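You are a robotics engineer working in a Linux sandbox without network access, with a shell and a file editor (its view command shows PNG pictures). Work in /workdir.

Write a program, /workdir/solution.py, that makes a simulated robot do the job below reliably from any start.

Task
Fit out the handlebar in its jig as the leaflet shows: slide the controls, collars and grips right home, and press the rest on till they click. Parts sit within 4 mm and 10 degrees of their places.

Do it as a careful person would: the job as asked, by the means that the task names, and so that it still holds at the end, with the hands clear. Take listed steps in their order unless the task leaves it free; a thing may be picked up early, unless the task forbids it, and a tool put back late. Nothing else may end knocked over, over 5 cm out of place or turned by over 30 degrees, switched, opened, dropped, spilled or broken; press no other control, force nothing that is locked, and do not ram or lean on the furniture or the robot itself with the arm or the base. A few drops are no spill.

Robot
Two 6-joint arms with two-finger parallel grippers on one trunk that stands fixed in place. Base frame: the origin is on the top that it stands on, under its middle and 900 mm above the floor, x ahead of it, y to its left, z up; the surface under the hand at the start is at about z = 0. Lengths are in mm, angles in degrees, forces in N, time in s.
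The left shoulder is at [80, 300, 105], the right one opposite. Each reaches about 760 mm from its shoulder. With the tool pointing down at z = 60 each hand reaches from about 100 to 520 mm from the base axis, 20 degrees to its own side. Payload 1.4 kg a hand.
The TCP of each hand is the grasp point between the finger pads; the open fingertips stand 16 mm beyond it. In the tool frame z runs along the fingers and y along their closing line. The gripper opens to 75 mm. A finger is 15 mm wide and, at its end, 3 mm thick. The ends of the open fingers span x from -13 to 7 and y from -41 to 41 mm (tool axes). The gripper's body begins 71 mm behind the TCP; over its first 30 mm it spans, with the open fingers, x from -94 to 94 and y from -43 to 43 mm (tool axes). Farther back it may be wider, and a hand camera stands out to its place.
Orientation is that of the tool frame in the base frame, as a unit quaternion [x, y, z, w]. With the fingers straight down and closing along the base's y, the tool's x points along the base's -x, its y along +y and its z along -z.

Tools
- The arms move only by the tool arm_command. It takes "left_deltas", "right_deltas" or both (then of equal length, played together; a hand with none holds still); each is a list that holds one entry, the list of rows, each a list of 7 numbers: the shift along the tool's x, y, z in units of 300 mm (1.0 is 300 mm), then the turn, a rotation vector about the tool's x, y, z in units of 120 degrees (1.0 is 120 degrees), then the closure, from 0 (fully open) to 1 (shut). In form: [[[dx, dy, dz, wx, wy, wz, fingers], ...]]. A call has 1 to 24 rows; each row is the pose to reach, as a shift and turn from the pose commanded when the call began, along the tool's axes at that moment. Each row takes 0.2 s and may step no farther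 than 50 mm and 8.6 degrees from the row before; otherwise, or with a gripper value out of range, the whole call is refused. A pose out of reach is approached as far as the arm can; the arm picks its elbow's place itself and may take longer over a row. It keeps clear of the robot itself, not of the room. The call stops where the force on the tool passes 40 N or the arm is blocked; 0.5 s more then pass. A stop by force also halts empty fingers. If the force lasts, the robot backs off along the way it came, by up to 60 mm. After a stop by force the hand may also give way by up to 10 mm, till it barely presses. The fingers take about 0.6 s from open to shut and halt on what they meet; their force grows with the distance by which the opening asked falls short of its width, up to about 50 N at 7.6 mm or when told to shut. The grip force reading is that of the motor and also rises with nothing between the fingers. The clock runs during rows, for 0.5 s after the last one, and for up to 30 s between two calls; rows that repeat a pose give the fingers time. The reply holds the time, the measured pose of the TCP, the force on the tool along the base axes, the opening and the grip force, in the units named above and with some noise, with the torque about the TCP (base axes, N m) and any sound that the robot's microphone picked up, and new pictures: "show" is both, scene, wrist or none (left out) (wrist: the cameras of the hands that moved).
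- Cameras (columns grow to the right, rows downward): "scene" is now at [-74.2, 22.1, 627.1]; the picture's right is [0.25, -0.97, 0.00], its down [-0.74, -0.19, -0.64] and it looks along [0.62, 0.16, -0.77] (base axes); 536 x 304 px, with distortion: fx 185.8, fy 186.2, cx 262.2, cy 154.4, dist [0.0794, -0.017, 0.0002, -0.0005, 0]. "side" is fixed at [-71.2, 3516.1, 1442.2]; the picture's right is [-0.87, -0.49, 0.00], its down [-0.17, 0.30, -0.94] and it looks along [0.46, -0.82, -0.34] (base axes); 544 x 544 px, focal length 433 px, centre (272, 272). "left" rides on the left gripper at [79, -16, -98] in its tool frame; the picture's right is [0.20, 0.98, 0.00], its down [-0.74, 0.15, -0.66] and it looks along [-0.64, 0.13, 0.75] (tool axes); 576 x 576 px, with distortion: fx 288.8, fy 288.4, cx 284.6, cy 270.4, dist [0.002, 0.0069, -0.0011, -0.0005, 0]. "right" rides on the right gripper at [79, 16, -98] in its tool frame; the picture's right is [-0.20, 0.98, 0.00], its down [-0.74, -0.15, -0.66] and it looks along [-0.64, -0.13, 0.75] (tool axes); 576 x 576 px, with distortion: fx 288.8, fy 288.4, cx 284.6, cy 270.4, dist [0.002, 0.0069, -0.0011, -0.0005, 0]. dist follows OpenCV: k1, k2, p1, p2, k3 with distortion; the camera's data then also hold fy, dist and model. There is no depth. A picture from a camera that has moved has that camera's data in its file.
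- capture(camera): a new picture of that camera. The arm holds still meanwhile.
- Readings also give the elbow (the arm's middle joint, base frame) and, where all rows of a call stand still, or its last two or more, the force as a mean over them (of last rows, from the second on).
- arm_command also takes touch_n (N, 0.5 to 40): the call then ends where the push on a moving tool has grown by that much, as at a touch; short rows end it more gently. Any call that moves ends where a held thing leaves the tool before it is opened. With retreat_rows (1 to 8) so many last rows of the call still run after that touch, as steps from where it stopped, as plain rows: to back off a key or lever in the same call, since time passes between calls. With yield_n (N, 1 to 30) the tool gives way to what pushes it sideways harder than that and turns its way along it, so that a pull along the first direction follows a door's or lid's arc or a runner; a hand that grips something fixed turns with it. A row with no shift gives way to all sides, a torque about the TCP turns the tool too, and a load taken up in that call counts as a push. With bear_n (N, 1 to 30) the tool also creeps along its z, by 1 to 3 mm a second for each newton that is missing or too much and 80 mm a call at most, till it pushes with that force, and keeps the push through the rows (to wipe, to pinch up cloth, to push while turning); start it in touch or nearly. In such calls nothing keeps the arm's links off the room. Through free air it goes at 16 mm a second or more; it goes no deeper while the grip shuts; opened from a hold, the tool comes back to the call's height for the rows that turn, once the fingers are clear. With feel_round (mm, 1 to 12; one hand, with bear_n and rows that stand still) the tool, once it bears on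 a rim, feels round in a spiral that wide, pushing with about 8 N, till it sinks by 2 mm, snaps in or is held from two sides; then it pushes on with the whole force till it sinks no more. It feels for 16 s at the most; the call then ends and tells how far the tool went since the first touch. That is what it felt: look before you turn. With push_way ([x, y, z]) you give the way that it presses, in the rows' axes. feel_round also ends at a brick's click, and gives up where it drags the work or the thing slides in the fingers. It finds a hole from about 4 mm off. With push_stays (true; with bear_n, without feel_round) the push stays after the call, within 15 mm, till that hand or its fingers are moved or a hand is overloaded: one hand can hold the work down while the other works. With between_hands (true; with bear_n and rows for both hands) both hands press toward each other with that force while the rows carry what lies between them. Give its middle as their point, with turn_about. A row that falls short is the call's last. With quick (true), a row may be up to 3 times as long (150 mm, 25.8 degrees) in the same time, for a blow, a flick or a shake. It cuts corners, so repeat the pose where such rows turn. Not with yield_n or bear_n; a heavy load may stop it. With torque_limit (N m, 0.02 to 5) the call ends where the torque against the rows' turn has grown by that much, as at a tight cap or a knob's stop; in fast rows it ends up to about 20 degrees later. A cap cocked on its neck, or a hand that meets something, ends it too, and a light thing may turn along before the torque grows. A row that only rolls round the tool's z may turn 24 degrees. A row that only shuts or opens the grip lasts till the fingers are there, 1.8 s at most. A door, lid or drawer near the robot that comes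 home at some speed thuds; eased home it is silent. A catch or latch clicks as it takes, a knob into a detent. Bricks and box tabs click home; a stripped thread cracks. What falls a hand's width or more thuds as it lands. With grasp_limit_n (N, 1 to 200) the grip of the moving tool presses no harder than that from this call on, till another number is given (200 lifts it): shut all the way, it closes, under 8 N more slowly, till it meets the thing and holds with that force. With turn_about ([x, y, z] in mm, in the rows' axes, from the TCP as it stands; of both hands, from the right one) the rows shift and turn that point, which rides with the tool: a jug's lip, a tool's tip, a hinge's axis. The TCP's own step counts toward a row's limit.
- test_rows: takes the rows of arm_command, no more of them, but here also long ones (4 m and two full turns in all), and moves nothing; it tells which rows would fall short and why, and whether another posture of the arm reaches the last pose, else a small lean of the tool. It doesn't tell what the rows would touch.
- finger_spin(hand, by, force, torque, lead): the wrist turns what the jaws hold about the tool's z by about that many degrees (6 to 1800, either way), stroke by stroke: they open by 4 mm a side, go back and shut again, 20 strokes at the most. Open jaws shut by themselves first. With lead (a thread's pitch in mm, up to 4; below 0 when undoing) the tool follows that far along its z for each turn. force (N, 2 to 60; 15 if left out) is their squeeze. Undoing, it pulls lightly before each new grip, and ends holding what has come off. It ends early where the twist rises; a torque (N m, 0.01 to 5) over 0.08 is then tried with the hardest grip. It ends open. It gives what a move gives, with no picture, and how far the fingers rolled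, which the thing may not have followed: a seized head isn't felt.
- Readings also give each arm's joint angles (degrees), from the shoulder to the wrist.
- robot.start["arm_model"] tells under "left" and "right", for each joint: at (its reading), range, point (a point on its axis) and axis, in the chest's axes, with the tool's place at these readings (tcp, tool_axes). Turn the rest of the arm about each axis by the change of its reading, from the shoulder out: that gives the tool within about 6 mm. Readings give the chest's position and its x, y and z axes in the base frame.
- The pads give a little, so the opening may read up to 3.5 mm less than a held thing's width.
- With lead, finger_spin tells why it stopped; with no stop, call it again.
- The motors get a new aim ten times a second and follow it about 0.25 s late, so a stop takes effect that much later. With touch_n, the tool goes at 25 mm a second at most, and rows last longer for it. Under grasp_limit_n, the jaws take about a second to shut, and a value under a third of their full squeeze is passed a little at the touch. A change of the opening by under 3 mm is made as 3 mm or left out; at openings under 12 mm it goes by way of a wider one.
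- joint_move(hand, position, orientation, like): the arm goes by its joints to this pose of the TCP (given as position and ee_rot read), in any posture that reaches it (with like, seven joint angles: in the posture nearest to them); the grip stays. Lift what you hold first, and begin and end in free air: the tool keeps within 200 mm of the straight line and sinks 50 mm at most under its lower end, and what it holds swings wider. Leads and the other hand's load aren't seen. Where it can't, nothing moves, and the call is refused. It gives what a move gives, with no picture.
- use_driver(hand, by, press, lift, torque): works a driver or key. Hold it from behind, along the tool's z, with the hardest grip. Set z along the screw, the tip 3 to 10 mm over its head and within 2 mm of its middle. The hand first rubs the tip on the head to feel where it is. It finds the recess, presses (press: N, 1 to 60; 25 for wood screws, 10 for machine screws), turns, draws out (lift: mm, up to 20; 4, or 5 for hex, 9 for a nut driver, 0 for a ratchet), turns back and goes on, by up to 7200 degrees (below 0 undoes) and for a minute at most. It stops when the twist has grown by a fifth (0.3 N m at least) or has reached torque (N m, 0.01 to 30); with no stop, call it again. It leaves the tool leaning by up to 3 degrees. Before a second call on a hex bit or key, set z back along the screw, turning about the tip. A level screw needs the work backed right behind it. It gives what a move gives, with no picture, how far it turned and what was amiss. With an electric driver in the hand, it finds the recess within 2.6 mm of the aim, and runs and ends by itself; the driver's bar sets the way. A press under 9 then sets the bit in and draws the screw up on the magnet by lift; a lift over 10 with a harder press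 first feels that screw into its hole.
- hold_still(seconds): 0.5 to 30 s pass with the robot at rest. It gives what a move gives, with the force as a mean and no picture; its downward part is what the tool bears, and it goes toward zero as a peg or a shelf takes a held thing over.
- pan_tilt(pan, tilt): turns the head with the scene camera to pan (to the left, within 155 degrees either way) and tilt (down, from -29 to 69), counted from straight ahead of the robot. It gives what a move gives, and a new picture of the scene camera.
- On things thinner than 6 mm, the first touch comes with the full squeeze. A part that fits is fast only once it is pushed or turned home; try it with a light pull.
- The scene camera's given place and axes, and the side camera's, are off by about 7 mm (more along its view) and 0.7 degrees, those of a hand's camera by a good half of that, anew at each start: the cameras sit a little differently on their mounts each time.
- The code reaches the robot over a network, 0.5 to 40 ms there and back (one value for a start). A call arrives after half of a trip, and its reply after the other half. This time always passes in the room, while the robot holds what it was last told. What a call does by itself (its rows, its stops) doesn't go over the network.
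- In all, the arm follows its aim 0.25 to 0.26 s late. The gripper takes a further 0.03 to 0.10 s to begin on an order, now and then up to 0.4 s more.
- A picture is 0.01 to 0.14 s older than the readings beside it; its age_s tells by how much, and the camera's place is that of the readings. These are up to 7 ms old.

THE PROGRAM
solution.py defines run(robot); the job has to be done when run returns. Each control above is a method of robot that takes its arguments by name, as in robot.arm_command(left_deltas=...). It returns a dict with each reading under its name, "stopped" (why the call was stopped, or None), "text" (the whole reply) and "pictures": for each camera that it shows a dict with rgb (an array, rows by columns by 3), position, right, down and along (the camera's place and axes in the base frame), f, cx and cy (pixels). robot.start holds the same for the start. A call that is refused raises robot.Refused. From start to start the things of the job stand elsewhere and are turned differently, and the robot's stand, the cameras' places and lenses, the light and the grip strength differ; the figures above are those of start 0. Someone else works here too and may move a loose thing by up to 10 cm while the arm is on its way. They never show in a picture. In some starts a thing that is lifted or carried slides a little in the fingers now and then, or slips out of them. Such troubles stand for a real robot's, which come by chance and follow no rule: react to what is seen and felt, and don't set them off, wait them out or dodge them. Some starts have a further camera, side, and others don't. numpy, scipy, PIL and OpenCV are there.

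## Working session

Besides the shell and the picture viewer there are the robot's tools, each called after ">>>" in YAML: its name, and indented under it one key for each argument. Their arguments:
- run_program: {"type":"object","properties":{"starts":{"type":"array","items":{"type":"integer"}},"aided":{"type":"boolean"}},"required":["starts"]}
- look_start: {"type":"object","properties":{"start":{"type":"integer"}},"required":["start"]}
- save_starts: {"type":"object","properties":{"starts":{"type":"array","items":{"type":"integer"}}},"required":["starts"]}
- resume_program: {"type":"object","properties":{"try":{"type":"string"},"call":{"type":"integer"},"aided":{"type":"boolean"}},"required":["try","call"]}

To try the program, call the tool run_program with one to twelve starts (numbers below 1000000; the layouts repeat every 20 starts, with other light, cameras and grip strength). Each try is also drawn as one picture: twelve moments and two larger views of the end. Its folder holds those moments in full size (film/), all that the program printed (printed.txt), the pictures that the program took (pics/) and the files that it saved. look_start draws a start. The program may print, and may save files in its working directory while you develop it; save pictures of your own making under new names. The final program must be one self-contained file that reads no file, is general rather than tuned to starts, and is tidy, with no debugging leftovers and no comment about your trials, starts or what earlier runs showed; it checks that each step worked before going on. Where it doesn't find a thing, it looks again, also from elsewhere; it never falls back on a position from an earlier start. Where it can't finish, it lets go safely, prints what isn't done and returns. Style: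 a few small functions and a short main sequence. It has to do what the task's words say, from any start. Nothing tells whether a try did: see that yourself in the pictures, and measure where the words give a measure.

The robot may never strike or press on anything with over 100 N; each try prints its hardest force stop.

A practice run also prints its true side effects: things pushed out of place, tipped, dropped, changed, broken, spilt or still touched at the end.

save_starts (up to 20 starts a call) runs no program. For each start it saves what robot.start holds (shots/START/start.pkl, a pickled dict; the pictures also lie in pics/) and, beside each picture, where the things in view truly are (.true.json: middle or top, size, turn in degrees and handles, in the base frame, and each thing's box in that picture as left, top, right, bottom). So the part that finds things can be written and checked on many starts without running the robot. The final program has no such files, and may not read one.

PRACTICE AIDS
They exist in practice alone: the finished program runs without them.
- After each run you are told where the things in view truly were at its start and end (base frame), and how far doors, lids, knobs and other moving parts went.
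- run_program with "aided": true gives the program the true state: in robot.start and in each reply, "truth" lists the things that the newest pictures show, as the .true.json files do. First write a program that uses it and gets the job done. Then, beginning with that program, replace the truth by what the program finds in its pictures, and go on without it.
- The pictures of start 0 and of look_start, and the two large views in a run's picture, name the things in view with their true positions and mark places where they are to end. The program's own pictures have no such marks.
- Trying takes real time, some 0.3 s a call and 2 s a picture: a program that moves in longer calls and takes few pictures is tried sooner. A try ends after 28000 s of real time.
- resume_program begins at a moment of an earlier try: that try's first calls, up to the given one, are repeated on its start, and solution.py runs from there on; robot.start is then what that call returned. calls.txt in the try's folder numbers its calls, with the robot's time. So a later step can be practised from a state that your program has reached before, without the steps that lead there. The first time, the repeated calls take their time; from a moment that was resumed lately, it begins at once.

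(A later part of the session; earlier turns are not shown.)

```bash
cd /workdir && cat src/d_arm.py
```

```text
# ---------------------------------------------------------------- arms

JOINTS = [0, 1, 3, 4, 5, 6]
STIFFNESS = np.repeat([80e3, 10e3], 3)                   # of the joints, in N mm a radian
PLAY = np.radians([0.3, 0.3, 0.3, 0.5, 0.5, 0.7])        # what a joint's reading is off by from move to move
OPEN = 75.0


class Setback(Exception):
    """A step did not work."""


def friction(q):
    """How far friction keeps each joint behind its aim; the shoulder's grows with its load."""
    return np.radians([0.35, 0.85 + 0.75 * np.sin(q[1]), 0.9, 0.75, 0.78, 0.75])


def gape(width, more):
    """The opening that clears a thing of this width; fingers that only push stay shut."""
    return min(width + more, OPEN) if width else 0


class Arm:
    """An arm whose flaws (place of its foot, joint offsets, play) are learnt from its pictures of the jig."""

    def __init__(self, robot, side, parts):
        self.robot, self.side, self.parts, self.other = robot, side, parts, None
        self.outward = 1 if side == "left" else -1
        model = robot.start["arm_model"][side]
        self.rest, self.ranges = np.radians(model["at"])[JOINTS], np.radians(model["range"])[JOINTS]
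        pivots = np.array(model["point"])[JOINTS]
        self.axes, self.pivots = unit(np.array(model["axis"])[JOINTS]), pivots - pivots[0]
        self.tcp = pose(model["tcp"] - pivots[0], Rotation.from_matrix(np.transpose(model["tool_axes"])).as_matrix())
        self.foot = pose(pivots[0] + robot.start["chest position"])
        self.base, self.located = pose((-280, 0, TABLE)), False
        self.flaws = np.zeros(18)
        self.spread = np.diag(np.r_[30, 30, 12, np.radians([0.7, 0.7, 5] + [2] * 6), PLAY] ** 2)
        self.q, self.aim, self.lag, self.sag = self.rest, self.rest, np.zeros(6), np.zeros(6)
        self.asked, self.work, self.held, self.hold, self.width = OPEN, None, None, np.eye(4), 0
        self.note(robot.start)
        self.mount = self.find_mount(robot.start["pictures"][side])

    def note(self, reply):
        """Takes over the readings; the play of each joint that has moved is unknown again."""
        q = np.radians(reply[self.side + "_joint angles"])[JOINTS]
        self.read = pose(reply[self.side + "_position"], Rotation.from_quat(reply[self.side + "_ee_rot"]).as_matrix())
        kept = np.r_[np.ones(12), np.exp(-abs(q - self.q) / np.radians(6))]
        self.flaws *= kept
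        self.spread = self.spread * np.outer(kept, kept) + np.diag((1.02 - kept ** 2) * np.r_[np.zeros(12), PLAY] ** 2)
        self.spread[:6, :6] += doubt(0.1, 0.01)
        self.q, self.opening, self.force = q, reply[self.side + "_opening"], np.array(reply[self.side + "_force"])

    def find_mount(self, shot):
        """Where the camera truly sits on the tool, from how it sees the fingers."""
        axes = Rotation.from_matrix(np.c_[shot["right"], shot["down"], shot["along"]]).as_matrix()
        guess = inv(pose(shot["position"], axes)) @ self.read
        beyond = [(Shape(box(-110, 20, 90, -101, -50)), guess)]
        return inv(Picture(shot).fit(fingers(self.opening), guess, doubt(4, 0.3), beyond)[0])

    @property
    def limits(self):
        """The readings that the joints can reach: an offset may bring a joint's hard stop into its range."""
        return np.clip(self.ranges + (-0.035, 0.035) - self.flaws[6:12, None], *np.hsplit(self.ranges, 2))

    def chain(self, q):
        """The tool's pose from the foot at these joint angles, and its Jacobian in the tool's axes."""
        T, axes, pivots = np.eye(4), [], []
        for axis, pivot, angle in zip(self.axes, self.pivots, q - self.rest):
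            axes.append(T[:3, :3] @ axis)
            pivots.append(carry(T, pivot))
            R = cv2.Rodrigues(axis * angle)[0]
            T = T @ pose(pivot - R @ pivot, R)
        T = T @ self.tcp
        return T, np.c_[np.cross(axes, T[:3, 3] - pivots) @ T[:3, :3], axes @ T[:3, :3]].T

    def tool(self, q=None, flaws=None):
        """Where the tool truly is at these readings."""
        q, flaws = self.q if q is None else q, self.flaws if flaws is None else flaws
        return self.base @ self.foot @ twist(flaws[:6]) @ self.chain(q + flaws[6:12] + flaws[12:])[0]

    def joints(self, goal, near=None):
        """The readings at which the tool is at the goal; at a joint's limit it gives up its turn first."""
        offsets, goal = self.flaws[6:12] + self.flaws[12:], inv(self.base @ self.foot @ twist(self.flaws[:6])) @ goal
        bearing = self.axes[0, 2] * np.arctan2(goal[1, 3], goal[0, 3])
        q = np.array([bearing, 0.4, 1.8, 0.9, 1.57, 0]) if near is None else near
        weight, (low, high) = np.repeat([1, 20], 3), self.limits.T + [[0.02], [-0.02]]
        for _ in range(30):
            T, J = self.chain(q + offsets)
            J, miss = J * weight[:, None], between(T, goal) * weight
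            step = np.linalg.solve(J.T @ J + np.eye(6), J.T @ miss)
            J[:, ((q <= low) & (step < 0)) | ((q >= high) & (step > 0))] = 0
            step = np.linalg.solve(J.T @ J + np.eye(6), J.T @ miss)
            q = np.clip(q + step * min(1, 0.4 / (abs(step).max() + 1e-9)), low, high)
            if abs(step).max() < 1e-3:
                break
        return q

    def leeway(self, goal, force=np.zeros(3)):
        """Degrees left to the nearest joint limit with the tool pushing at the goal; below 0 if it is out of reach.

        An elbow that is nearly straight counts as near its limit.
        """
        q = self.joints(goal)
        miss, aims = between(self.tool(q), goal), np.array([q, q + self.load(q, force)])
        left = min(np.min([aims - self.limits[:, 0], self.limits[:, 1] - aims]), q[2] / 4 - 0.05)
        return np.degrees(left - norm(miss[3:])) - norm(miss[:3])

    def line(self, first, last):
        """Joint angles from first to last that take the tool along a straight line and turn it evenly."""
        start, goal = self.tool(first), self.tool(last)
        way, path = between(start, goal), []
        for share in np.linspace(0, 1, 2 + int(norm(way[:3]) / 12 + abs(last - first).max() / 0.15)):
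            q = first + share * (last - first)
            T = start @ twist(share * way)
            path.append(self.joints(T if norm(way[3:]) < 0.3 else pose(T[:3, 3], self.tool(q)[:3, :3]), q))
        return path

    def load(self, q, force):
        """How far the aims must lie beyond the joints for the held part, or the fingertips, to push with this force."""
        force = force @ self.tool(q)[:3, :3]
        point = (self.hold if self.held else FINGERTIP)[:3, 3]
        return self.chain(q)[1].T @ np.r_[force, np.cross(point, force)] / STIFFNESS

    def course(self, path, pace, force=np.zeros(3), shake=0.0):
        """Aims, one for each row, that lead through the joint angles of the path at pace mm a row.

        Each lies ahead by what friction and the push take. A fading shake at the end frees the joints of friction.
        """
        q, aims, paces, band = self.q, [self.aim], [], friction(path[-1])
        for goal, speed in zip(path, np.broadcast_to(pace, len(path))):
            load = self.sag + self.load(goal, force)
            for there in np.linspace(q, goal, 2 + int(abs(goal - q).max() / 0.03))[1:]:
                self.lag, q = np.clip(self.lag + 20 * (there - q), -band, band), there
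                aims.append(q + load + self.lag)
                paces.append(speed)
        poses = [self.chain(aim)[0] for aim in aims]
        steps = np.array([between(A, B) for A, B in zip(poses, poses[1:])])
        cost = np.maximum(norm(steps[:, :3], axis=1) / paces, norm(steps[:, 3:], axis=1) / 0.12)
        cost = np.cumsum(np.r_[0, cost + 1e-6])
        marks = np.linspace(0, cost[-1], 2 + int(cost[-1]))[1:]
        aims = list(np.transpose([np.interp(marks, cost, column) for column in np.transpose(aims)]))
        if shake:
            swings = np.linspace(shake, 0.85, 6) * np.tile([1, -1], 3)
            aims += [q + load + swing * band * [1, 1, -1, 1, 1, 1] for swing in swings.repeat(2)] + [q + load]
            self.lag = np.zeros(6)
        return np.clip(aims, *self.limits.T)

    def rows(self, aims):
        start, scale = self.chain(self.aim)[0], np.repeat([300, np.radians(120)], 3)
        return [[*map(float, between(start, self.chain(aim)[0]) / scale), 1 - self.asked / OPEN] for aim in aims]

    def follow(self, path, pace, shake=0.0):
        """Moves through free air, and learns from where the joints come to rest how far they hang."""
        play({self: self.course(path, pace, shake=shake)}, wait=3)
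        miss, band = self.aim - self.q - self.sag, friction(self.q) * (0.1 if shake else 1.3)
        self.lag = np.clip(miss, -band, band)
        miss = miss - self.lag
        if abs(miss).max() > np.radians(1.5):
            self.stand()
        else:
            self.sag = np.clip(self.sag + np.clip(0.7 * miss, -0.005, 0.005), -0.015, 0.015)
        if abs(miss).max() > np.radians(3) and norm(self.chain(self.q)[1][:3] @ miss) > 12:
            raise Setback("the hand met something on its way")

    def way_to(self, goal):
        return self.line(self.q, self.joints(goal, self.q))

    def move(self, goal, pace=8, shake=0.0):
        self.follow(self.way_to(goal), pace, shake)

    def stand(self):
        """Sets the aims of both arms on the joints as they stand: a stop leaves them at a pose that isn't told."""
        for arm in (self, self.other):
            arm.aim, arm.lag = arm.q, np.zeros(6)
        at, turned = self.read[:3, 3].tolist(), Rotation.from_matrix(self.read[:3, :3]).as_quat().tolist()
        with suppress(self.robot.Refused):
            take_in([self], self.robot.joint_move(hand=self.side, position=at, orientation=turned))

    def grip(self, opening, newtons=200):
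        """Sets the fingers. The robot may end the call as they let go; the opening then tells how things stand."""
        self.asked = opening
        with suppress(Setback):
            play({self: [self.aim]}, wait=2 if newtons > 50 else 9, grasp_limit_n=newtons)

    def release(self):
        """Opens the fingers with no push left on them, so that the hand stays where it is."""
        self.stand()
        self.held = None
        self.grip(gape(self.width, 10))
        self.stand()

    def learn(self, picture, group, others):
        """Corrects the flaws by a fit of the group, which stands in the world but may have been nudged."""
        def view(flaws):
            return inv(self.tool(flaws=flaws) @ self.mount)
        guess, fits = view(self.flaws), []
        J = np.transpose([between(guess, view(self.flaws + 1e-4 * e)) / 1e-4 for e in np.eye(18)])
        for nudged in (0, 1):
            before = self.spread + nudged * np.pad(doubt((4, 4, 2), (0.3, 0.3, 0.8)), (0, 12))
            T, left, quality = picture.fit(group, guess, J @ before @ J.T, others)
            fits.append((quality - 0.07 * nudged, T, left, before))
            if quality > 0.65:
                break
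        quality, T, left, before = max(fits, key=lambda fit: fit[0])
        if quality > 0.45:
            spread = J @ before @ J.T
            gain = before @ J.T @ inv(spread)
            for _ in range(3):
                self.flaws = self.flaws + gain @ between(view(self.flaws), T)
            self.spread = before - gain @ (spread - left) @ gain.T
        return quality


def take_in(arms, reply):
    """Notes the readings, and puts clicks and pops down to the parts that these arms work on.

    A pop from a part that was never pressed comes from its nearest neighbour, which then has to be fitted again.
    """
    sounds = str(reply.get("heard"))
    for arm in arms:
        arm.note(reply)
        arm.other.note(reply)
        if arm.work:
            arm.work.heard += sounds.count("snap") / len(arms)
        suspects = [part for part in arm.parts[::-1] if part.heard or (part is arm.work and part.presses)]
        if "pop" in sounds and suspects:
            part = min(suspects, key=lambda part: 0 if part is arm.work else norm(between(part.home, arm.tool())[:3]))
            part.heard = max(part.heard - sounds.count("pop") / len(arms), 0)
            if part.fitted:
                part.fitted, part.caught = False, part.on_bar


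def play(courses, wait=0, **options):
    """Takes one arm or both through their aims and then waits so many rows."""
    count, robot = max(map(len, courses.values())) + wait, next(iter(courses)).robot
    for first in range(0, count, 24):
        aims = {arm: [course[min(i, len(course) - 1)] for i in range(first, min(first + 24, count))]
                for arm, course in courses.items()}
        try:
            reply = robot.arm_command(**{arm.side + "_deltas": [arm.rows(aims[arm])] for arm in courses}, **options)
        except robot.Refused as refusal:
            raise Setback(f"a move was refused ({refusal})")
        take_in(courses, reply)
        for arm in courses:
            arm.aim = aims[arm][-1]
            if reply["stopped"] or "out of reach" in reply["text"]:
                arm.stand()
        if reply["stopped"]:
            raise Setback("the hand was stopped")
    return reply
```

```bash
cd /workdir && cat src/f_job.py
```

```text
# ---------------------------------------------------------------- moving among the things

HOVER = 32           # height over its hold from which the hand comes down on a part
LOOKOUTS = [(-25, 170, 81, -75, 30), (-30, 100, 111, -10, 22), (-20, 230, 96, 0, 20), (-15, 300, 55, -10, 15)]


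def station(arm, x, y, z, yaw, lean):
    """A pose of the tool; y and yaw count toward the arm's own side."""
    return pose((x, y * arm.outward, z)) @ pointing(yaw * arm.outward, lean)


def obstacles(parts, but):
    return cKDTree(np.concatenate([carry(T, shape.skin) for shape, T in scenery(parts, but)]))


def before_leaflet(points):
    return AHEAD + (points[..., 2] - MAT) / 5 - points[..., 0]


def motor_gap(arm, T):
    """The gap between the leaflet and the motor that stands out from the wrist, away from the arm's foot."""
    away = (carry(T, WRIST) - carry(arm.base, arm.foot[:3, 3])) * (1, 1, 0)
    motor = carry(T, WRIST) + 54 * unit(away - away @ T[:3, 2] * T[:3, 2])
    return before_leaflet(motor) - 33 if LEAFLET[0] - 30 < motor[1] < LEAFLET[1] + 30 else np.inf


def clearances(arm, tools, opening, tree):
    """For each tool pose the least gap, up to 20 mm, between the hand with what it holds and anything else.

    The place of the hand's body is less surely known than that of the fingers, so it keeps a margin.
    """
    solids = hand(opening) + [(CAMERA, arm.mount)] + ([(arm.held.shape, arm.hold)] if arm.held else [])
    points = np.concatenate([carry(T, shape.skin[::5 if shape is PALM else 2]) for shape, T in solids])
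    margins, points = 3 * (points[:, 2] < -60), np.array([carry(T, points) for T in tools])
    gaps = tree.query(points, distance_upper_bound=24)[0] - margins, points[..., 2] - MAT, before_leaflet(points)
    return np.minimum(np.min(gaps, axis=(0, 2)), [motor_gap(arm, T) for T in tools]).clip(max=20)


def travel(arm, goal, parts):
    """Takes the tool to the goal by the first way that is clear: direct, or up, over and down."""
    def over(q, height, ahead):
        T = arm.tool(q)
        return arm.joints(pose((min(T[0, 3], ahead), T[1, 3], max(T[2, 3], height)), T[:3, :3]), q)
    end, tree, ways = arm.joints(goal), obstacles(parts, arm.held), []
    for height, ahead in [(height, x) for height in (MAT, -20, 20, 50, 80, 110) for x in (AHEAD, 70)]:
        stops = [arm.q, over(arm.q, height, ahead), over(end, height, ahead), end]
        path = np.concatenate([arm.line(first, last) for first, last in zip(stops, stops[1:])])
        tools = np.array([arm.tool(q) for q in path])
        gaps = clearances(arm, tools, max(arm.opening, arm.asked), tree)
        wanted = np.min([gaps[i] + norm(tools[:, :3, 3] - tools[i, :3, 3], axis=1) / 4 for i in (0, -1)], 0)
        ways.append((np.maximum(wanted.clip(max=18) - 1 - gaps, 0).sum(), gaps, path))
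        if ways[-1][0] == 0:
            break
    _, gaps, path = min(ways, key=lambda way: way[0])
    if gaps.min() < min(gaps[0], gaps[-1], 8) - 3:
        raise Setback("there is no clear way for the hand")
    arm.follow(path, np.where(gaps < 17, 12, 30))


def withdraw(arm):
    arm.move(shifted(arm.tool(), UP * 25 - arm.tool()[:3, 2] * 15))


def park(arms, parts):
    for arm in arms:
        goal = arm.base @ station(arm, 230, 340, 180, -20, 20)
        if not arm.held and norm(between(arm.tool(), goal)[:3]) > 30:
            travel(arm, goal, parts)


# ---------------------------------------------------------------- finding everything

def locate(arm):
    """Looks for the jig from high up, from one place after another. Returns the view that shows it."""
    arm.move(arm.base @ station(arm, 230, 300, 190, 0, 20), pace=25)
    for y in (50, 170, -40, 290):
        arm.move(arm.base @ station(arm, 215, y, 205, -20, 25), pace=30)
        view = View(arm)
        find_jig(arm, view)
        if arm.located:
            see_jig(arm, view, [])
            return view
    raise Setback("the jig is not to be seen")


def tour(arm, parts, ahead, aside):
    views = [] if arm.located else [locate(arm)]
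    for x, y, *rest in LOOKOUTS:
        travel(arm, station(arm, x + ahead, y + aside, *rest), parts)
        views.append(look(arm, parts))
    park([arm], parts)
    return views


def survey(arms, parts):
    """Finds the parts whose places aren't known, the coloured ones first; for any that is missing it looks again."""
    views = []
    for ahead, aside in ((0, 0), (35, 35), (80, 0)):
        views += [view for arm in arms for view in tour(arm, parts, ahead, aside)]
        for part in sorted(parts, key=lambda part: part.grey):
            if part.pose is None and not find(part, views, parts, 0) and ahead:
                find(part, views, parts, 180)
            if part.pose is not None and part.found_at is None:
                part.found_at = part.levelled()
        if all(part.pose is not None for part in parts):
            return


# ---------------------------------------------------------------- picking

def plan_hold(arm, part, parts):
    """Merit, number and goal of the hold that leaves the most room at both ends, and a view of the part.

    The goal is its home; but a part that was moved into a corner first goes back to where it was found.
    """
    def room(T, away, opening, enough):
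        gap = np.interp(min(arm.leeway(T), arm.leeway(shifted(T, away))), (-2, 3, 22), (0, 1, 20))
        if gap > 0:
            gap = min(gap, clearances(arm, [T, shifted(T, away)], opening, tree).min())
        return np.clip(gap / enough, 0, 1) ** 2

    def in_view(T, at):
        eye = inv(T @ arm.mount)
        blockers = [(shape, eye @ there) for shape, there in scenery(parts, part)]
        return 1.1 - hidden(carry(eye @ at, part.shape.skin[::5]), blockers).mean()
    tree, plans, lying = obstacles(parts, part), [(0, 0, part.home)], part.levelled()
    for rank, (hold, width) in enumerate(choices := part.choices()):
        start, end, opening = lying @ hold, part.home @ hold, gape(width, part.slack)
        liking = np.exp(-rank / len(choices) / 2 - 2 * part.shunned.count((arm, rank)))
        merit = liking * room(start, UP * HOVER, opening, 7)
        merit = merit and merit * in_view(shifted(start, UP * HOVER), lying) * in_view(start, lying)
        if merit and part.due and (part.caught or rank < len(part.holds)):
            fitting = room(end, -part.way * (part.entry + 15), gape(width, 8), 5) * in_view(end, part.home) ** 3
            strain = min(arm.leeway(end, part.way * 28 * part.clicks) - 5, 0) / 3
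            plans.append((merit * fitting * np.exp(strain), rank, part.home))
        if merit and (part.astray() or not part.due):
            for goal in [part.found_at @ turn("z", yaw) for yaw in (0, 45, -45, 90, -90)]:
                plans.append((merit * room(goal @ hold, UP * HOVER, opening, 4) / 5, rank, goal))
    return max(plans, key=lambda plan: plan[0])


def reach_for(arm, part, parts):
    """Brings the fingers round the part; they come down once they are seen to be above it. Returns the hold."""
    merit, rank, part.goal = plan_hold(arm, part, parts)
    if not merit:
        part.pose = part.pose if part.engaged() else None
        raise Setback(f"there is no room to take the {part.name}")
    hold, arm.width = part.choices()[rank]
    arm.work, arm.asked, part.pose = part, gape(arm.width, part.slack), part.levelled()
    planned = part.pose
    travel(arm, shifted(part.pose @ hold, UP * HOVER), parts)
    for _ in range(3):
        if not see_part(arm, part, part.unsure(7, 10), parts) and not part.engaged():
            part.pose = None
            raise Setback(f"the {part.name} is not where it was")
        if not part.cradled and norm(between(planned, part.pose)[:3]) > 10:
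            raise Setback(f"the {part.name} has been moved")
        above = shifted(part.pose @ hold, UP * HOVER)
        off = norm(between(arm.tool(), above)[:3])
        if off > 2.5:
            arm.move(above, pace=6)
        if off < 10:
            break
    part.shunned.append((arm, rank))
    for attempt in range(3):
        arm.move(part.pose @ hold, pace=6, shake=1.3 * (attempt > 1 or part.round))
        see_part(arm, part, part.unsure(2.5, 3), parts)
        off = norm(between(arm.tool(), part.pose @ hold)[:3])
        if off < (1.4 if part.round else 2):
            break
    if off > 5:
        raise Setback(f"the hand does not get to the {part.name}")
    return hold


def pick(arm, part, parts):
    hold = reach_for(arm, part, parts)
    arm.grip(arm.width - 2.5 if part.soft else 0)
    if not -5 < arm.opening - arm.width < 1.6:
        raise Setback(f"the fingers missed the {part.name}")
    part.shunned.pop()
    arm.held, arm.hold = part, inv(arm.tool()) @ part.pose
    arm.hold[1, 3] = inv(hold)[1, 3]
    if not part.engaged():
        part.taken_at = part.taken_at if part.presses else part.levelled()
        arm.move(shifted(arm.tool(), UP * HOVER))
    look(arm, parts)


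def lay_down(arm, place, parts):
    part = arm.held
    travel(arm, shifted(place, UP * HOVER) @ inv(arm.hold), parts)
    align(arm, shifted(place, UP * 15), parts)
    play(pushing(arm, place, -UP, 4), wait=2)
    arm.release()
    part.pose = place
    withdraw(arm)


def back_up(arm, part, parts):
    """Sets the shut fingertips on a part that sits in its socket and only lacks its click."""
    hold = reach_for(arm, part, parts)
    if not part.engaged():
        raise Setback(f"the {part.name} has come off")
    play({arm: arm.course(arm.way_to(shifted(part.pose @ hold, 7 * part.way)), 2)}, wait=2)


# ---------------------------------------------------------------- fitting

def align(arm, target, parts):
    """Brings the held part to the target in free air, by eye."""
    part = arm.held
    for attempt in range(4):
        arm.move(target @ inv(arm.hold), pace=6, shake=1.5 * (attempt > 0))
        look(arm, parts)
        miss = carry(part.pose, part.nose) - carry(target, part.nose)
        if norm(np.cross(miss, part.way)) < 1 and norm(between(part.pose, target)[3:]) < 0.035:
            return


def pushing(arm, target, force, pace, shake=0.0):
    """The course that takes the held part toward the target, pushing with this force."""
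    return {arm: arm.course(arm.way_to(target @ inv(arm.hold)), pace, force, shake)}


def thread(arm, part, parts):
    """Puts the held part over the bar's end. Later tries aim at places round the first."""
    aim = carry(turn("y", 137 * part.tries), UP * 1.3 * np.sqrt(part.tries % 8))
    aim -= UP * 0.5 * (part.shape in (COLLAR, GRIP, CAP))
    on = shifted(part.before_home(max(part.entry - 6, 0)), aim)
    align(arm, shifted(part.before_home(part.entry + 7), aim), parts)
    play(pushing(arm, on, 0 * UP, 4))
    play(pushing(arm, on, 2 * part.way, 6, shake=1.6), wait=2)
    if part.clicks:
        play(pushing(arm, shifted(part.home, -2 * UP), 2.5 * part.way - 1.5 * UP, 3, shake=1.5), wait=2)


def insert(arm, part, parts):
    """Dips an edge of the held part past the socket's rim, draws it against the rim's wall and sets the part level.

    Then it tugs the part aside, which takes it off the rim if it isn't in.
    """
    def dipped(edge):
        slope, nose = np.minimum(1.5 / foot, 0.12) * edge, carry(part.home, part.nose)
        return pose(nose + UP * (RIM - 1.5)) @ twist((0, 0, 0, -slope[1], slope[0], 0)) @ pose(-nose) @ part.home

    def room(edge):
        T = shifted(dipped(edge), UP * 6) @ inv(arm.hold)
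        return min(arm.leeway(T) - 3, clearances(arm, [T], arm.opening, tree)[0])
    foot, tree = part.shape.skin[part.shape.skin[:, 2] < part.nose[2] + 0.1, :2].max(0), obstacles(parts, part)
    back, aside = unit(arm.tool()[:2, :2].T)
    edges = [-1.4 * back, 1.4 * back] if part.round else [(1, 1), (1, -1), (-1, 1), (-1, -1)]
    edges = sorted(edges, key=room, reverse=True)
    edge = edges[part.tries % max(sum(room(edge) > 0 for edge in edges), 1)]
    T, wall = dipped(edge), np.r_[edge, 0] * (-1 if part.shape is COVER else 1)
    short = shifted(T, -wall * (3.5 if part.round else 2.5))
    align(arm, shifted(short, UP * 11), parts)
    play(pushing(arm, shifted(short, -1.5 * UP), 0 * UP, 3), wait=1)
    play(pushing(arm, shifted(T, wall), 2.2 * wall - 2.2 * UP, 4, shake=1.5))
    play(pushing(arm, part.before_home(1.2), wall - 4 * UP, 3, shake=1.6))
    aside = np.r_[aside, 0] * np.copysign(1, aside @ wall[:2])
    play(pushing(arm, shifted(part.before_home(1.2), 3 * aside), 1.5 * aside - 2.5 * UP, 3, shake=1.5), wait=1)


def has_caught(part, view):
    """Whether the held part is on the bar, or has stayed in its fitting; the view tells little along its ray."""
    if not part.clicks:
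        return part.shortfall() < part.entry - 3.5
    miss, ray = part.pose[:3, 3] - part.before_home(1.3)[:3, 3], unit(part.pose[:3, 3] - view.camera[:3, 3])
    return norm(np.cross(miss, ray)) < 2.8 and abs(miss @ ray) < 6 and (miss[2] < 2.6 or part.tries > 2)


def engage(arm, part, parts):
    """Gets the held part on the bar or into its socket. If that fails, a part that is easily put back is laid down."""
    part.caught = False
    travel(arm, part.before_home(part.entry + 20) @ inv(arm.hold), parts)
    look(arm, parts)
    for _ in range(4):
        (thread if part.on_bar else insert)(arm, part, parts)
        part.tries += 1
        if part.heard >= 1:
            part.pose, part.caught = part.home, True
        else:
            part.caught = has_caught(part, look(arm, parts))
        if part.engaged():
            return
        part.caught = False
    if (part.soft or not part.cradled) and not part.presses:
        arm.move(shifted(arm.tool(), -15 * part.way))
        lay_down(arm, part.taken_at, parts)
    raise Setback(f"the {part.name} does not go on")


def slide(arm, part, parts):
    """Slides the held part along the bar till it is home, pushing harder where it sticks."""
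    force = 2
    while force < 13:
        left = part.shortfall()
        goal = max(left - (14 if left > part.entry - 10 else 48), 0)
        force = force if goal else max(force, 5)
        play(pushing(arm, part.before_home(goal), force * part.way, 8, shake=1.5 * (force > 2)), wait=2)
        look(arm, parts)
        if not goal and part.shortfall() < 1.8:
            return
        if not goal or part.shortfall() > (left + goal) / 2:
            force += 2.5
    if not part.seated():
        raise Setback(f"the {part.name} sticks on the bar")


def clicked(step):
    return sum(part.heard for part in step) >= sum(part.clicks for part in step)


def bear(arms, force):
    """Pushes the held parts on from where the joints stand. The arms stop by themselves at what they can't bear."""
    with suppress(Setback):
        play({arm: arm.course([arm.q], 6 if force else 15, force * arm.work.way) for arm in arms}, wait=2)


def press(arms, step):
    """Presses the held parts harder and harder till they click, and lets the arms unbend again."""
    for force in (11, 16, 21, 26, 31, 36, 42):
        if not clicked(step):
            bear(arms, force)
    bear(arms, 0)
    bear(arms, 0)


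def let_go(arm, part, parts):
    """Opens the fingers, draws back, and looks where the part sits."""
    arm.release()
    withdraw(arm)
    see_part(arm, part, part.unsure(2.5, 3), parts)


def fit(arms, step, parts):
    """Fits the parts of a step, one for each of these arms, going on from wherever they are."""
    for arm, part in zip(arms, step):
        if not arm.held:
            (back_up if part.engaged() and not part.on_bar else pick)(arm, part, parts)
        if part.goal is not part.home:
            return lay_down(arm, part.goal, parts)
        if not part.engaged():
            engage(arm, part, parts)
    if part.clicks:
        press(arms, step)
    else:
        slide(arm, part, parts)
    if not (clicked(step) or part.on_bar):
        part.presses += 1
        part.caught = bool(arm.held) and part.presses > 1 and has_caught(part, look(arm, parts))
        if arm.held and not part.caught:
            raise Setback(f"the {part.name} does not click")
    for arm, part in zip(arms, step):
        part.pose = part.home
        let_go(arm, part, parts)
    if not (clicked(step) and all(part.seated() for part in step)):
        raise Setback(f"the {step[0].name} is not home")
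    for part in step:
        part.pose, part.fitted = part.at_rest(), True


def straighten(arm, part, parts):
    """Turns the brake lever back up in the play of its ring, with a light grip that leaves it home."""
    hold, arm.width = part.holds[0]
    arm.work, arm.asked = None, gape(arm.width, 16)
    travel(arm, shifted(part.pose @ hold, UP * HOVER), parts)
    for height in (HOVER, 0, 0):
        look(arm, parts)
        arm.move(shifted(part.pose @ hold, UP * height), pace=6)
    arm.grip(0, newtons=7)
    play({arm: arm.course(arm.way_to(turn("y", -5) @ arm.tool()), 1, np.array([-2, 0, -1]), shake=1.2)}, wait=1)
    arm.release()
    withdraw(arm)
```

```bash
cd /workdir && cat src/e_looking.py src/g_main.py
```

```text
# ---------------------------------------------------------------- looking

FIELD = np.dstack(np.mgrid[-110:170:4, -440:440:4])      # where things are looked for


def scenery(parts, but=None):
    return [(JIG, np.eye(4))] + [(part.shape, part.pose) for part in parts if part.pose is not None and part is not but]


class View(Picture):
    """A new picture of an arm's camera, with the camera's pose in the world."""

    def __init__(self, arm):
        super().__init__(play({arm: [arm.aim]}, wait=1, show="wrist")["pictures"][arm.side])
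        self.camera = arm.tool() @ arm.mount
        self.hand = [(shape, inv(arm.mount) @ T) for shape, T in hand(arm.opening)]

    def blockers(self, things):
        return self.hand + [(shape, inv(self.camera) @ T) for shape, T in things]

    def shown(self, shape, T, things):
        """How much of the outline of a shape at T is in plain view."""
        return len(self.visible([(shape, np.eye(4))], inv(self.camera) @ T, self.blockers(things))[0])

    def measure(self, shape, guess, spread, things):
        """The pose of a shape near the guess, and how well the picture bears it out."""
        T, _, quality = self.fit([(shape, np.eye(4))], inv(self.camera) @ guess, spread, self.blockers(things))
        return self.camera @ T, quality


def coverage(views, maps, points, yaws):
    """For each yaw and each place of the field, the mean of the views' maps (value, weight) at the points."""
    votes = np.zeros((len(yaws), *FIELD.shape[:2], 2), np.float32)
    for point in points:
        level, plane = np.dstack([FIELD, np.full(FIELD.shape[:2], point[2])]), 0
        for view, values in zip(views, maps):
            seen = carry(inv(view.camera), level).astype(np.float32)
            weight = (seen[..., 2:] > 30) / (1 + (seen[..., 2:] / 300) ** 4) / len(points)
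            plane = plane + weight * cv2.remap(values, view.project(seen).astype(np.float32), None, cv2.INTER_LINEAR)
        for layer, yaw in zip(votes, yaws):
            layer += np.roll(plane, -np.int32(np.round(carry(turn("z", yaw), point)[:2] / 4)), (0, 1))
    return votes[..., 0] / (votes[..., 1] + 0.3)


def spot(views, colours, width, lying, yaws, things, count):
    """Scores and poses at which a thing's points fall best on their colours; the first yaw is the likeliest."""
    masks = [view.uncovered(view.blockers(things)) for view in views]
    apart = abs((yaws[:, None] - yaws + 180) % 360 - 180)
    score, found = (1 - apart[0] / 600)[:, None, None], []
    for points, colour in colours:
        maps = [np.dstack([view.likeness(colour, width) * mask, mask]) for view, mask in zip(views, masks)]
        score = score * coverage(views, maps, carry(lying, points), yaws) ** (1 / len(colours))
    for _ in range(count):
        k, i, j = np.unravel_index(score.argmax(), score.shape)
        found.append((score[k, i, j], pose((*FIELD[i, j], 0)) @ turn("z", yaws[k]) @ lying))
        score[apart[k] <= 30, max(i - 4, 0):i + 5, max(j - 4, 0):j + 5] = 0
    return found


def find_jig(arm, view):
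    """Moves the world's origin to the jig, if the picture shows it."""
    yaws = np.array(sorted(range(-40, 41, 4), key=abs))
    fits = [view.measure(JIG, T, doubt(10, 3), []) for _, T in spot([view], JIG_COLOURS, 301, np.eye(4), yaws, [], 4)]
    T, quality = max(fits, key=lambda fit: fit[1])
    if quality > 0.55 and view.shown(JIG, T, []) > 300:
        origin = pose((*T[:2, 3], 0)) @ turn("z", heading(T))
        arm.base, arm.located = inv(origin) @ arm.base, True


def find(part, views, parts, turned):
    """Looks for the part on the mat, by its colours and then by its outline. Returns whether it is there."""
    things, best, part.pose = scenery(parts, part) + [(BACKDROP, np.eye(4))] * int(part.grey), 0, None
    yaws = heading(part.home) + turned + np.array(sorted(range(-90, 91, 15), key=abs))
    colours = [(skin[RANDOM.choice(len(skin), 24)], colour) for skin, colour in zip(part.shape.skins, part.colours)]
    width = 2 * max(int(np.ptp(part.shape.skins[0], axis=0).min()), 8) + 5
    for score, guess in spot(views, colours, width, part.lying, yaws, things, 40):
        if score < max(0.12, 1.1 * best):
            break
        nearest = sorted(views, key=lambda view: -view.shown(part.shape, guess, things))[:3]
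        fits = [view.measure(part.shape, guess, part.unsure(5, 10), things) for view in nearest]
        weights = np.array([quality ** 4 + 1e-6 for _, quality in fits])
        quality = np.average([quality for _, quality in fits], weights=weights)
        merit = score * quality ** 2 * (0.3 if part.on_bar and guess[1, 3] * part.way[1] > 60 else 1)
        if quality > 0.5 and merit > best:
            part.pose, best = guess @ twist(np.average([between(guess, T) for T, _ in fits], 0, weights)), merit
    return part.pose is not None


def see_jig(arm, view, parts):
    """Corrects the arm's flaws by the view, if it shows enough of the jig and the parts that are fitted."""
    fixed = scenery([part for part in parts if part.fitted])
    loose = view.blockers(scenery([part for part in parts if not part.fitted])[1:])
    if len(view.visible(fixed, inv(view.camera), loose)[0]) > 120:
        arm.learn(view, fixed, loose)
    view.camera = arm.tool() @ arm.mount


def see_held(arm, view, parts):
    """Corrects the hold on the part in the hand, which may have slid down. A small part's size tells no distance."""
    def measured(mm, degrees, way, more):
        spread = doubt(mm, degrees * part.spins / (4 if part.round else 1)) + more * np.outer(way, way)
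        vague = spread + 30 * part.round * np.outer(ray, ray)
        T, quality = view.measure(rubber(arm.opening) if part.soft else part.shape, guess, vague, scenery(parts, part))
        return guess @ twist(spread @ inv(vague) @ between(guess, T)), quality
    part, guess = arm.held, arm.tool() @ arm.hold
    ray = np.r_[unit(carry(inv(guess), view.camera[:3, 3]) - part.shape.skin.mean(0)), 0, 0, 0]
    near, far = measured(1.2, 1.5, ray, -1.2), measured(3.5, 7, np.r_[guess[2, :3], 0, 0, 0], 40)
    T, quality = far if far[1] > near[1] + 0.2 else near
    if arm.opening < arm.width - 8 or (part.soft and quality < 0.3):
        arm.held, part.pose = None, part.pose if part.engaged() else None
        raise Setback(f"the {part.name} slipped out of the fingers")
    part.pose = T if quality > 0.45 else guess
    arm.hold = inv(arm.tool()) @ part.pose


def look(arm, parts):
    """Takes a view and learns from it where the hand and the part in it are."""
    view = View(arm)
    if arm.held:
        arm.held.pose = arm.tool() @ arm.hold
    see_jig(arm, view, parts)
    if arm.held:
        see_held(arm, view, parts)
    return view


def see_part(arm, part, spread, parts):
    """Takes a view and measures a part that is not in the hand. Returns whether it is still near its last place."""
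    T, quality = look(arm, parts).measure(part.shape, part.levelled(), spread, scenery(parts, part))
    if quality > 0.45:
        part.pose = T
    return quality > 0.45


# ---------------------------------------------------------------- the job

def hand_for(part, arms, parts):
    """The arm at the part's end of the bar; for the other parts the arm that holds it, or that can take it best."""
    if part.on_bar:
        return max(arms, key=lambda arm: arm.outward * part.home[1, 3])
    return max(arms, key=lambda arm: np.inf if arm.held is part else plan_hold(arm, part, parts)[0])


def recover(arm, parts):
    """Frees the hand after a setback. It keeps hold of a part, and stays where that part is already on."""
    arm.stand()
    if arm.held:
        with suppress(Setback):
            look(arm, parts)
    if not arm.held:
        arm.grip(max(arm.asked, gape(arm.width, 10)))
    if not (arm.held and arm.held.engaged()):
        withdraw(arm)


def persist(arms, step, parts):
    """Does one step, and after a setback goes on from how things stand."""
    team = []
    for _ in range(12):
        try:
            for arm in team:
                recover(arm, parts)
            if any(part.pose is None for part in step):
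                park(arms, parts)
                survey([arm for arm in arms if not arm.held], parts)
            if any(part.pose is None for part in step):
                break
            team = [hand_for(part, arms, parts) for part in step]
            park([arm for arm in arms if arm not in team], parts)
            fit(team, step, parts)
            if all(part.fitted or not part.due for part in step):
                return
        except Setback as setback:
            print(f"Setback: {setback}.")
    raise Setback(f"the {step[0].name} could not be {'found' if step[0].pose is None else 'fitted'}")


def clear_way(arms, lever, parts):
    """Looks for the loose parts again. One that was moved to where the lever would overhang it is carried back."""
    for part in parts:
        part.pose = part.pose if part.cradled else None
    with suppress(Setback):
        park(arms, parts)
        survey(arms, parts)
    overhang = cKDTree(carry(lever.home, lever.shape.skin)[:, :2])
    for part in parts:
        if part.astray() and overhang.query(part.pose[:2, 3])[0] < 60 and plan_hold(arms[1], part, parts)[0]:
            persist(arms, [part], parts)


def put_away(arm, parts):
    """Frees the hand of a part that could not be fitted: it stays on the jig, or goes back to where it lay."""
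    recover(arm, parts)
    if arm.held and not arm.held.engaged():
        lay_down(arm, arm.held.taken_at, parts)
    if arm.held:
        arm.release()
        withdraw(arm)


def run(robot):
    parts = leaflet()
    arms = [Arm(robot, side, parts) for side in ("right", "left")]
    arms[0].other, arms[1].other = arms[::-1]
    lever = next(part for part in parts if part.shape is BRAKE)
    try:
        survey(arms, parts)
        for step in steps(parts) * 2:
            if lever in step and not lever.due:
                clear_way(arms, lever, parts)
            for part in step:
                part.due = True
            if not all(part.fitted for part in step):
                persist(arms, step, parts)
        park(arms[:1], parts)
        straighten(arms[1], lever, parts)
    except Setback as setback:
        print(f"Giving up: {setback}.")
        for arm in arms:
            with suppress(Setback):
                put_away(arm, parts)
    with suppress(Setback):
        park(arms, parts)
    missing = [part.name for part in parts if not part.fitted]
    print("Not fitted: " + ", ".join(missing) if missing else "All parts are fitted.")
```

```bash
cd /workdir && export OMP_NUM_THREADS=1 OPENBLAS_NUM_THREADS=1 && cp -r src dev/src_v9 && cat dev/t78.py && python dev/t78.py 025 | cut -c1-220 | head -80
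```

```text
# cap presses: per call forces, sounds, stops
import pickle,sys,glob,re,numpy as np
for run in sys.argv[1:]:
  for d in sorted(glob.glob(f'/workdir/runs/{run}_start*')):
    rec=pickle.load(open(d+'/rec.pkl','rb'))['rec']; part=None; tcp={}
    for l in open(d+'/log.txt'):
        m=re.match(r'\[(\d+)\] PLAN (.*) (left|right) t',l)
        if m: part=m[2]
        m=re.match(r'\[(\d+)\] held (\w+) end cap.*tcp \[(.*?)\].*true-est \[(.*?)\]',l)
        if m: tcp[m[2]]=(np.array(m[3].split(),float)[1:],)
        m=re.match(r'\[(\d+)\] >> press',l)
        if m and 'cap' in part:
            c=int(m[1]); s=[]
            for i in range(c,min(c+18,len(rec))):
                n,k,r=rec[i]
                if k.get('show') or 'grasp_limit_n' in k: break
                if n!='arm_command': continue
                st=re.search(r'row (\d+) \((\w)\w+ hand\): (.*?);',r['text'])
                s.append('%.0f/%.0f'%(-r['right_force'][1],r['left_force'][1])+'*'*str(r.get('heard')).count('snap')+('[%s%s of %d %s]'%(st[2],st[1],len(k['left_deltas'][0]),'out' if 'outside' in st[3] else 'blk' if 'blocked' in st[3] else st[3][:12]) if st else ''))
            print(d[-11:-8],d[-2:],'R',*tcp['right'],'L',*tcp['left'],' '.join(s[:-2]))
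25_ 00 R [ 8.7 12.9] L [ 6.8 13.4] 10/10 15/16 20/21 25/24 2/2*[l5 of 7 blk] 2/2[l23 of 24 blk] 2/2[l23 of 24 blk]
25_ 00 R [10.1 10.8] L [ 8.9 13.1] 12/8 15/14 22/18 26/24 1/2[l4 of 7 blk] 2/3[l21 of 24 blk] 2/2[l20 of 24 blk]
25_ 00 R [11.2 12.7] L [ 8.2 12.3] 9/13 15/16 20/21 24/24 2/2[l4 of 7 blk] 3/3[l21 of 24 blk] 2/2[l20 of 24 blk]
25_ 00 R [11.4 11.2] L [ 8.4 11.9] 10/11 15/17 21/20 26/26 3/2[l5 of 7 blk] 2/1[l21 of 24 blk] 2/3[l20 of 24 blk]
25_ 00 R [10.1 12.4] L [ 7.2 12.1] 11/12 14/17 20/21 23/24 3/2[l4 of 6 blk] 3/2[l21 of 24 blk] 2/2[l21 of 24 blk]
25_ 00 R [10.3 11.2] L [ 8.4 12.4] 9/8 13/15 18/18 22/24 2/1[l4 of 7 blk] 1/2[l21 of 24 blk] 1/2[l21 of 24 blk]
25_ 00 R [10.1 11.1] L [ 7.3 12.4] 13/7 16/14 21/19 26/25 2/2[l4 of 7 blk] -0/3[l21 of 24 blk] 1/2[l21 of 24 blk]
25_ 00 R [12.1 11.8] L [ 7.8 12.8] 10/12 15/17 20/21 25/26 3/2[l5 of 7 blk] 3/3[l21 of 24 blk] 2/3[l21 of 24 blk]
25_ 00 R [11.2 12.6] L [ 9.9 11.9] 8/12 14/18 18/20 23/26 1/2*[l5 of 6 blk]
25_ 01 R [ 7.6 13.1] L [ 8.6 12.9] 10/9 16/14**
25_ 02 R [ 9.  12.9] L [ 6.1 13. ] 12/11 15/16 21/20 25/26* 2/2*[l4 of 7 blk]
25_ 04 R [ 9.2 11. ] L [ 6.6 12.9] 16/15* 20/21 26/24 -1/2*[l5 of 7 blk]
25_ 05 R [ 9.3 11.9] L [ 7.1 13.6] 10/12 16/16 19/20* 25/24*
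25_ 06 R [ 6.8 11.2] L [ 8.6 12.8] 11/9 14/15 20/19 24/22**
25_ 07 R [ 7.3 13.4] L [ 6.8 13. ] 10/9 16/16**
25_ 08 R [ 7.9 12.2] L [ 7.6 13. ] 12/11 16/15 21/19**
25_ 09 R [ 7.8 13. ] L [ 6.4 13.3] 11/11 16/14 21/18* 2/2[r7 of 7 blk] 1/2[l21 of 24 blk] 1/2[l21 of 24 blk] 1/3[l21 of 24 blk]
25_ 09 R [ 9.1 11. ] L [ 9.  11.8] 10/8 16/16 19/19 24/24 1/2[l4 of 7 blk] 1/2[l21 of 24 blk] 2/2[l21 of 24 blk]
25_ 09 R [ 9.3 11.4] L [ 8.2 11.4] 10/10 17/14 23/18 26/24 2/3[l4 of 7 blk] 0/2[l21 of 24 blk] 0/3[l20 of 24 blk]
25_ 09 R [ 9.4 11.9] L [ 8.2 11.9] 9/8 13/15 18/19 24/24 1/2[l4 of 7 blk] 2/2[l21 of 24 blk] 0/2[l20 of 24 blk]
25_ 09 R [10.3 12.1] L [ 8.3 12.7] 10/8 14/12 20/17 24/24 2/2[l4 of 7 blk] 1/2[l21 of 24 blk] 1/2[l20 of 24 blk]
25_ 09 R [ 9.8 12.2] L [ 8.3 11.8] 11/9 13/13 20/21 26/25 0/2*[l4 of 7 blk]
25_ 10 R [ 8.  11.7] L [ 7.9 12.8] 12/10 15/14 22/19**
25_ 11 R [ 7.1 11.2] L [ 7.  13.1] 9/10 15/15* 20/21 25/24*
```

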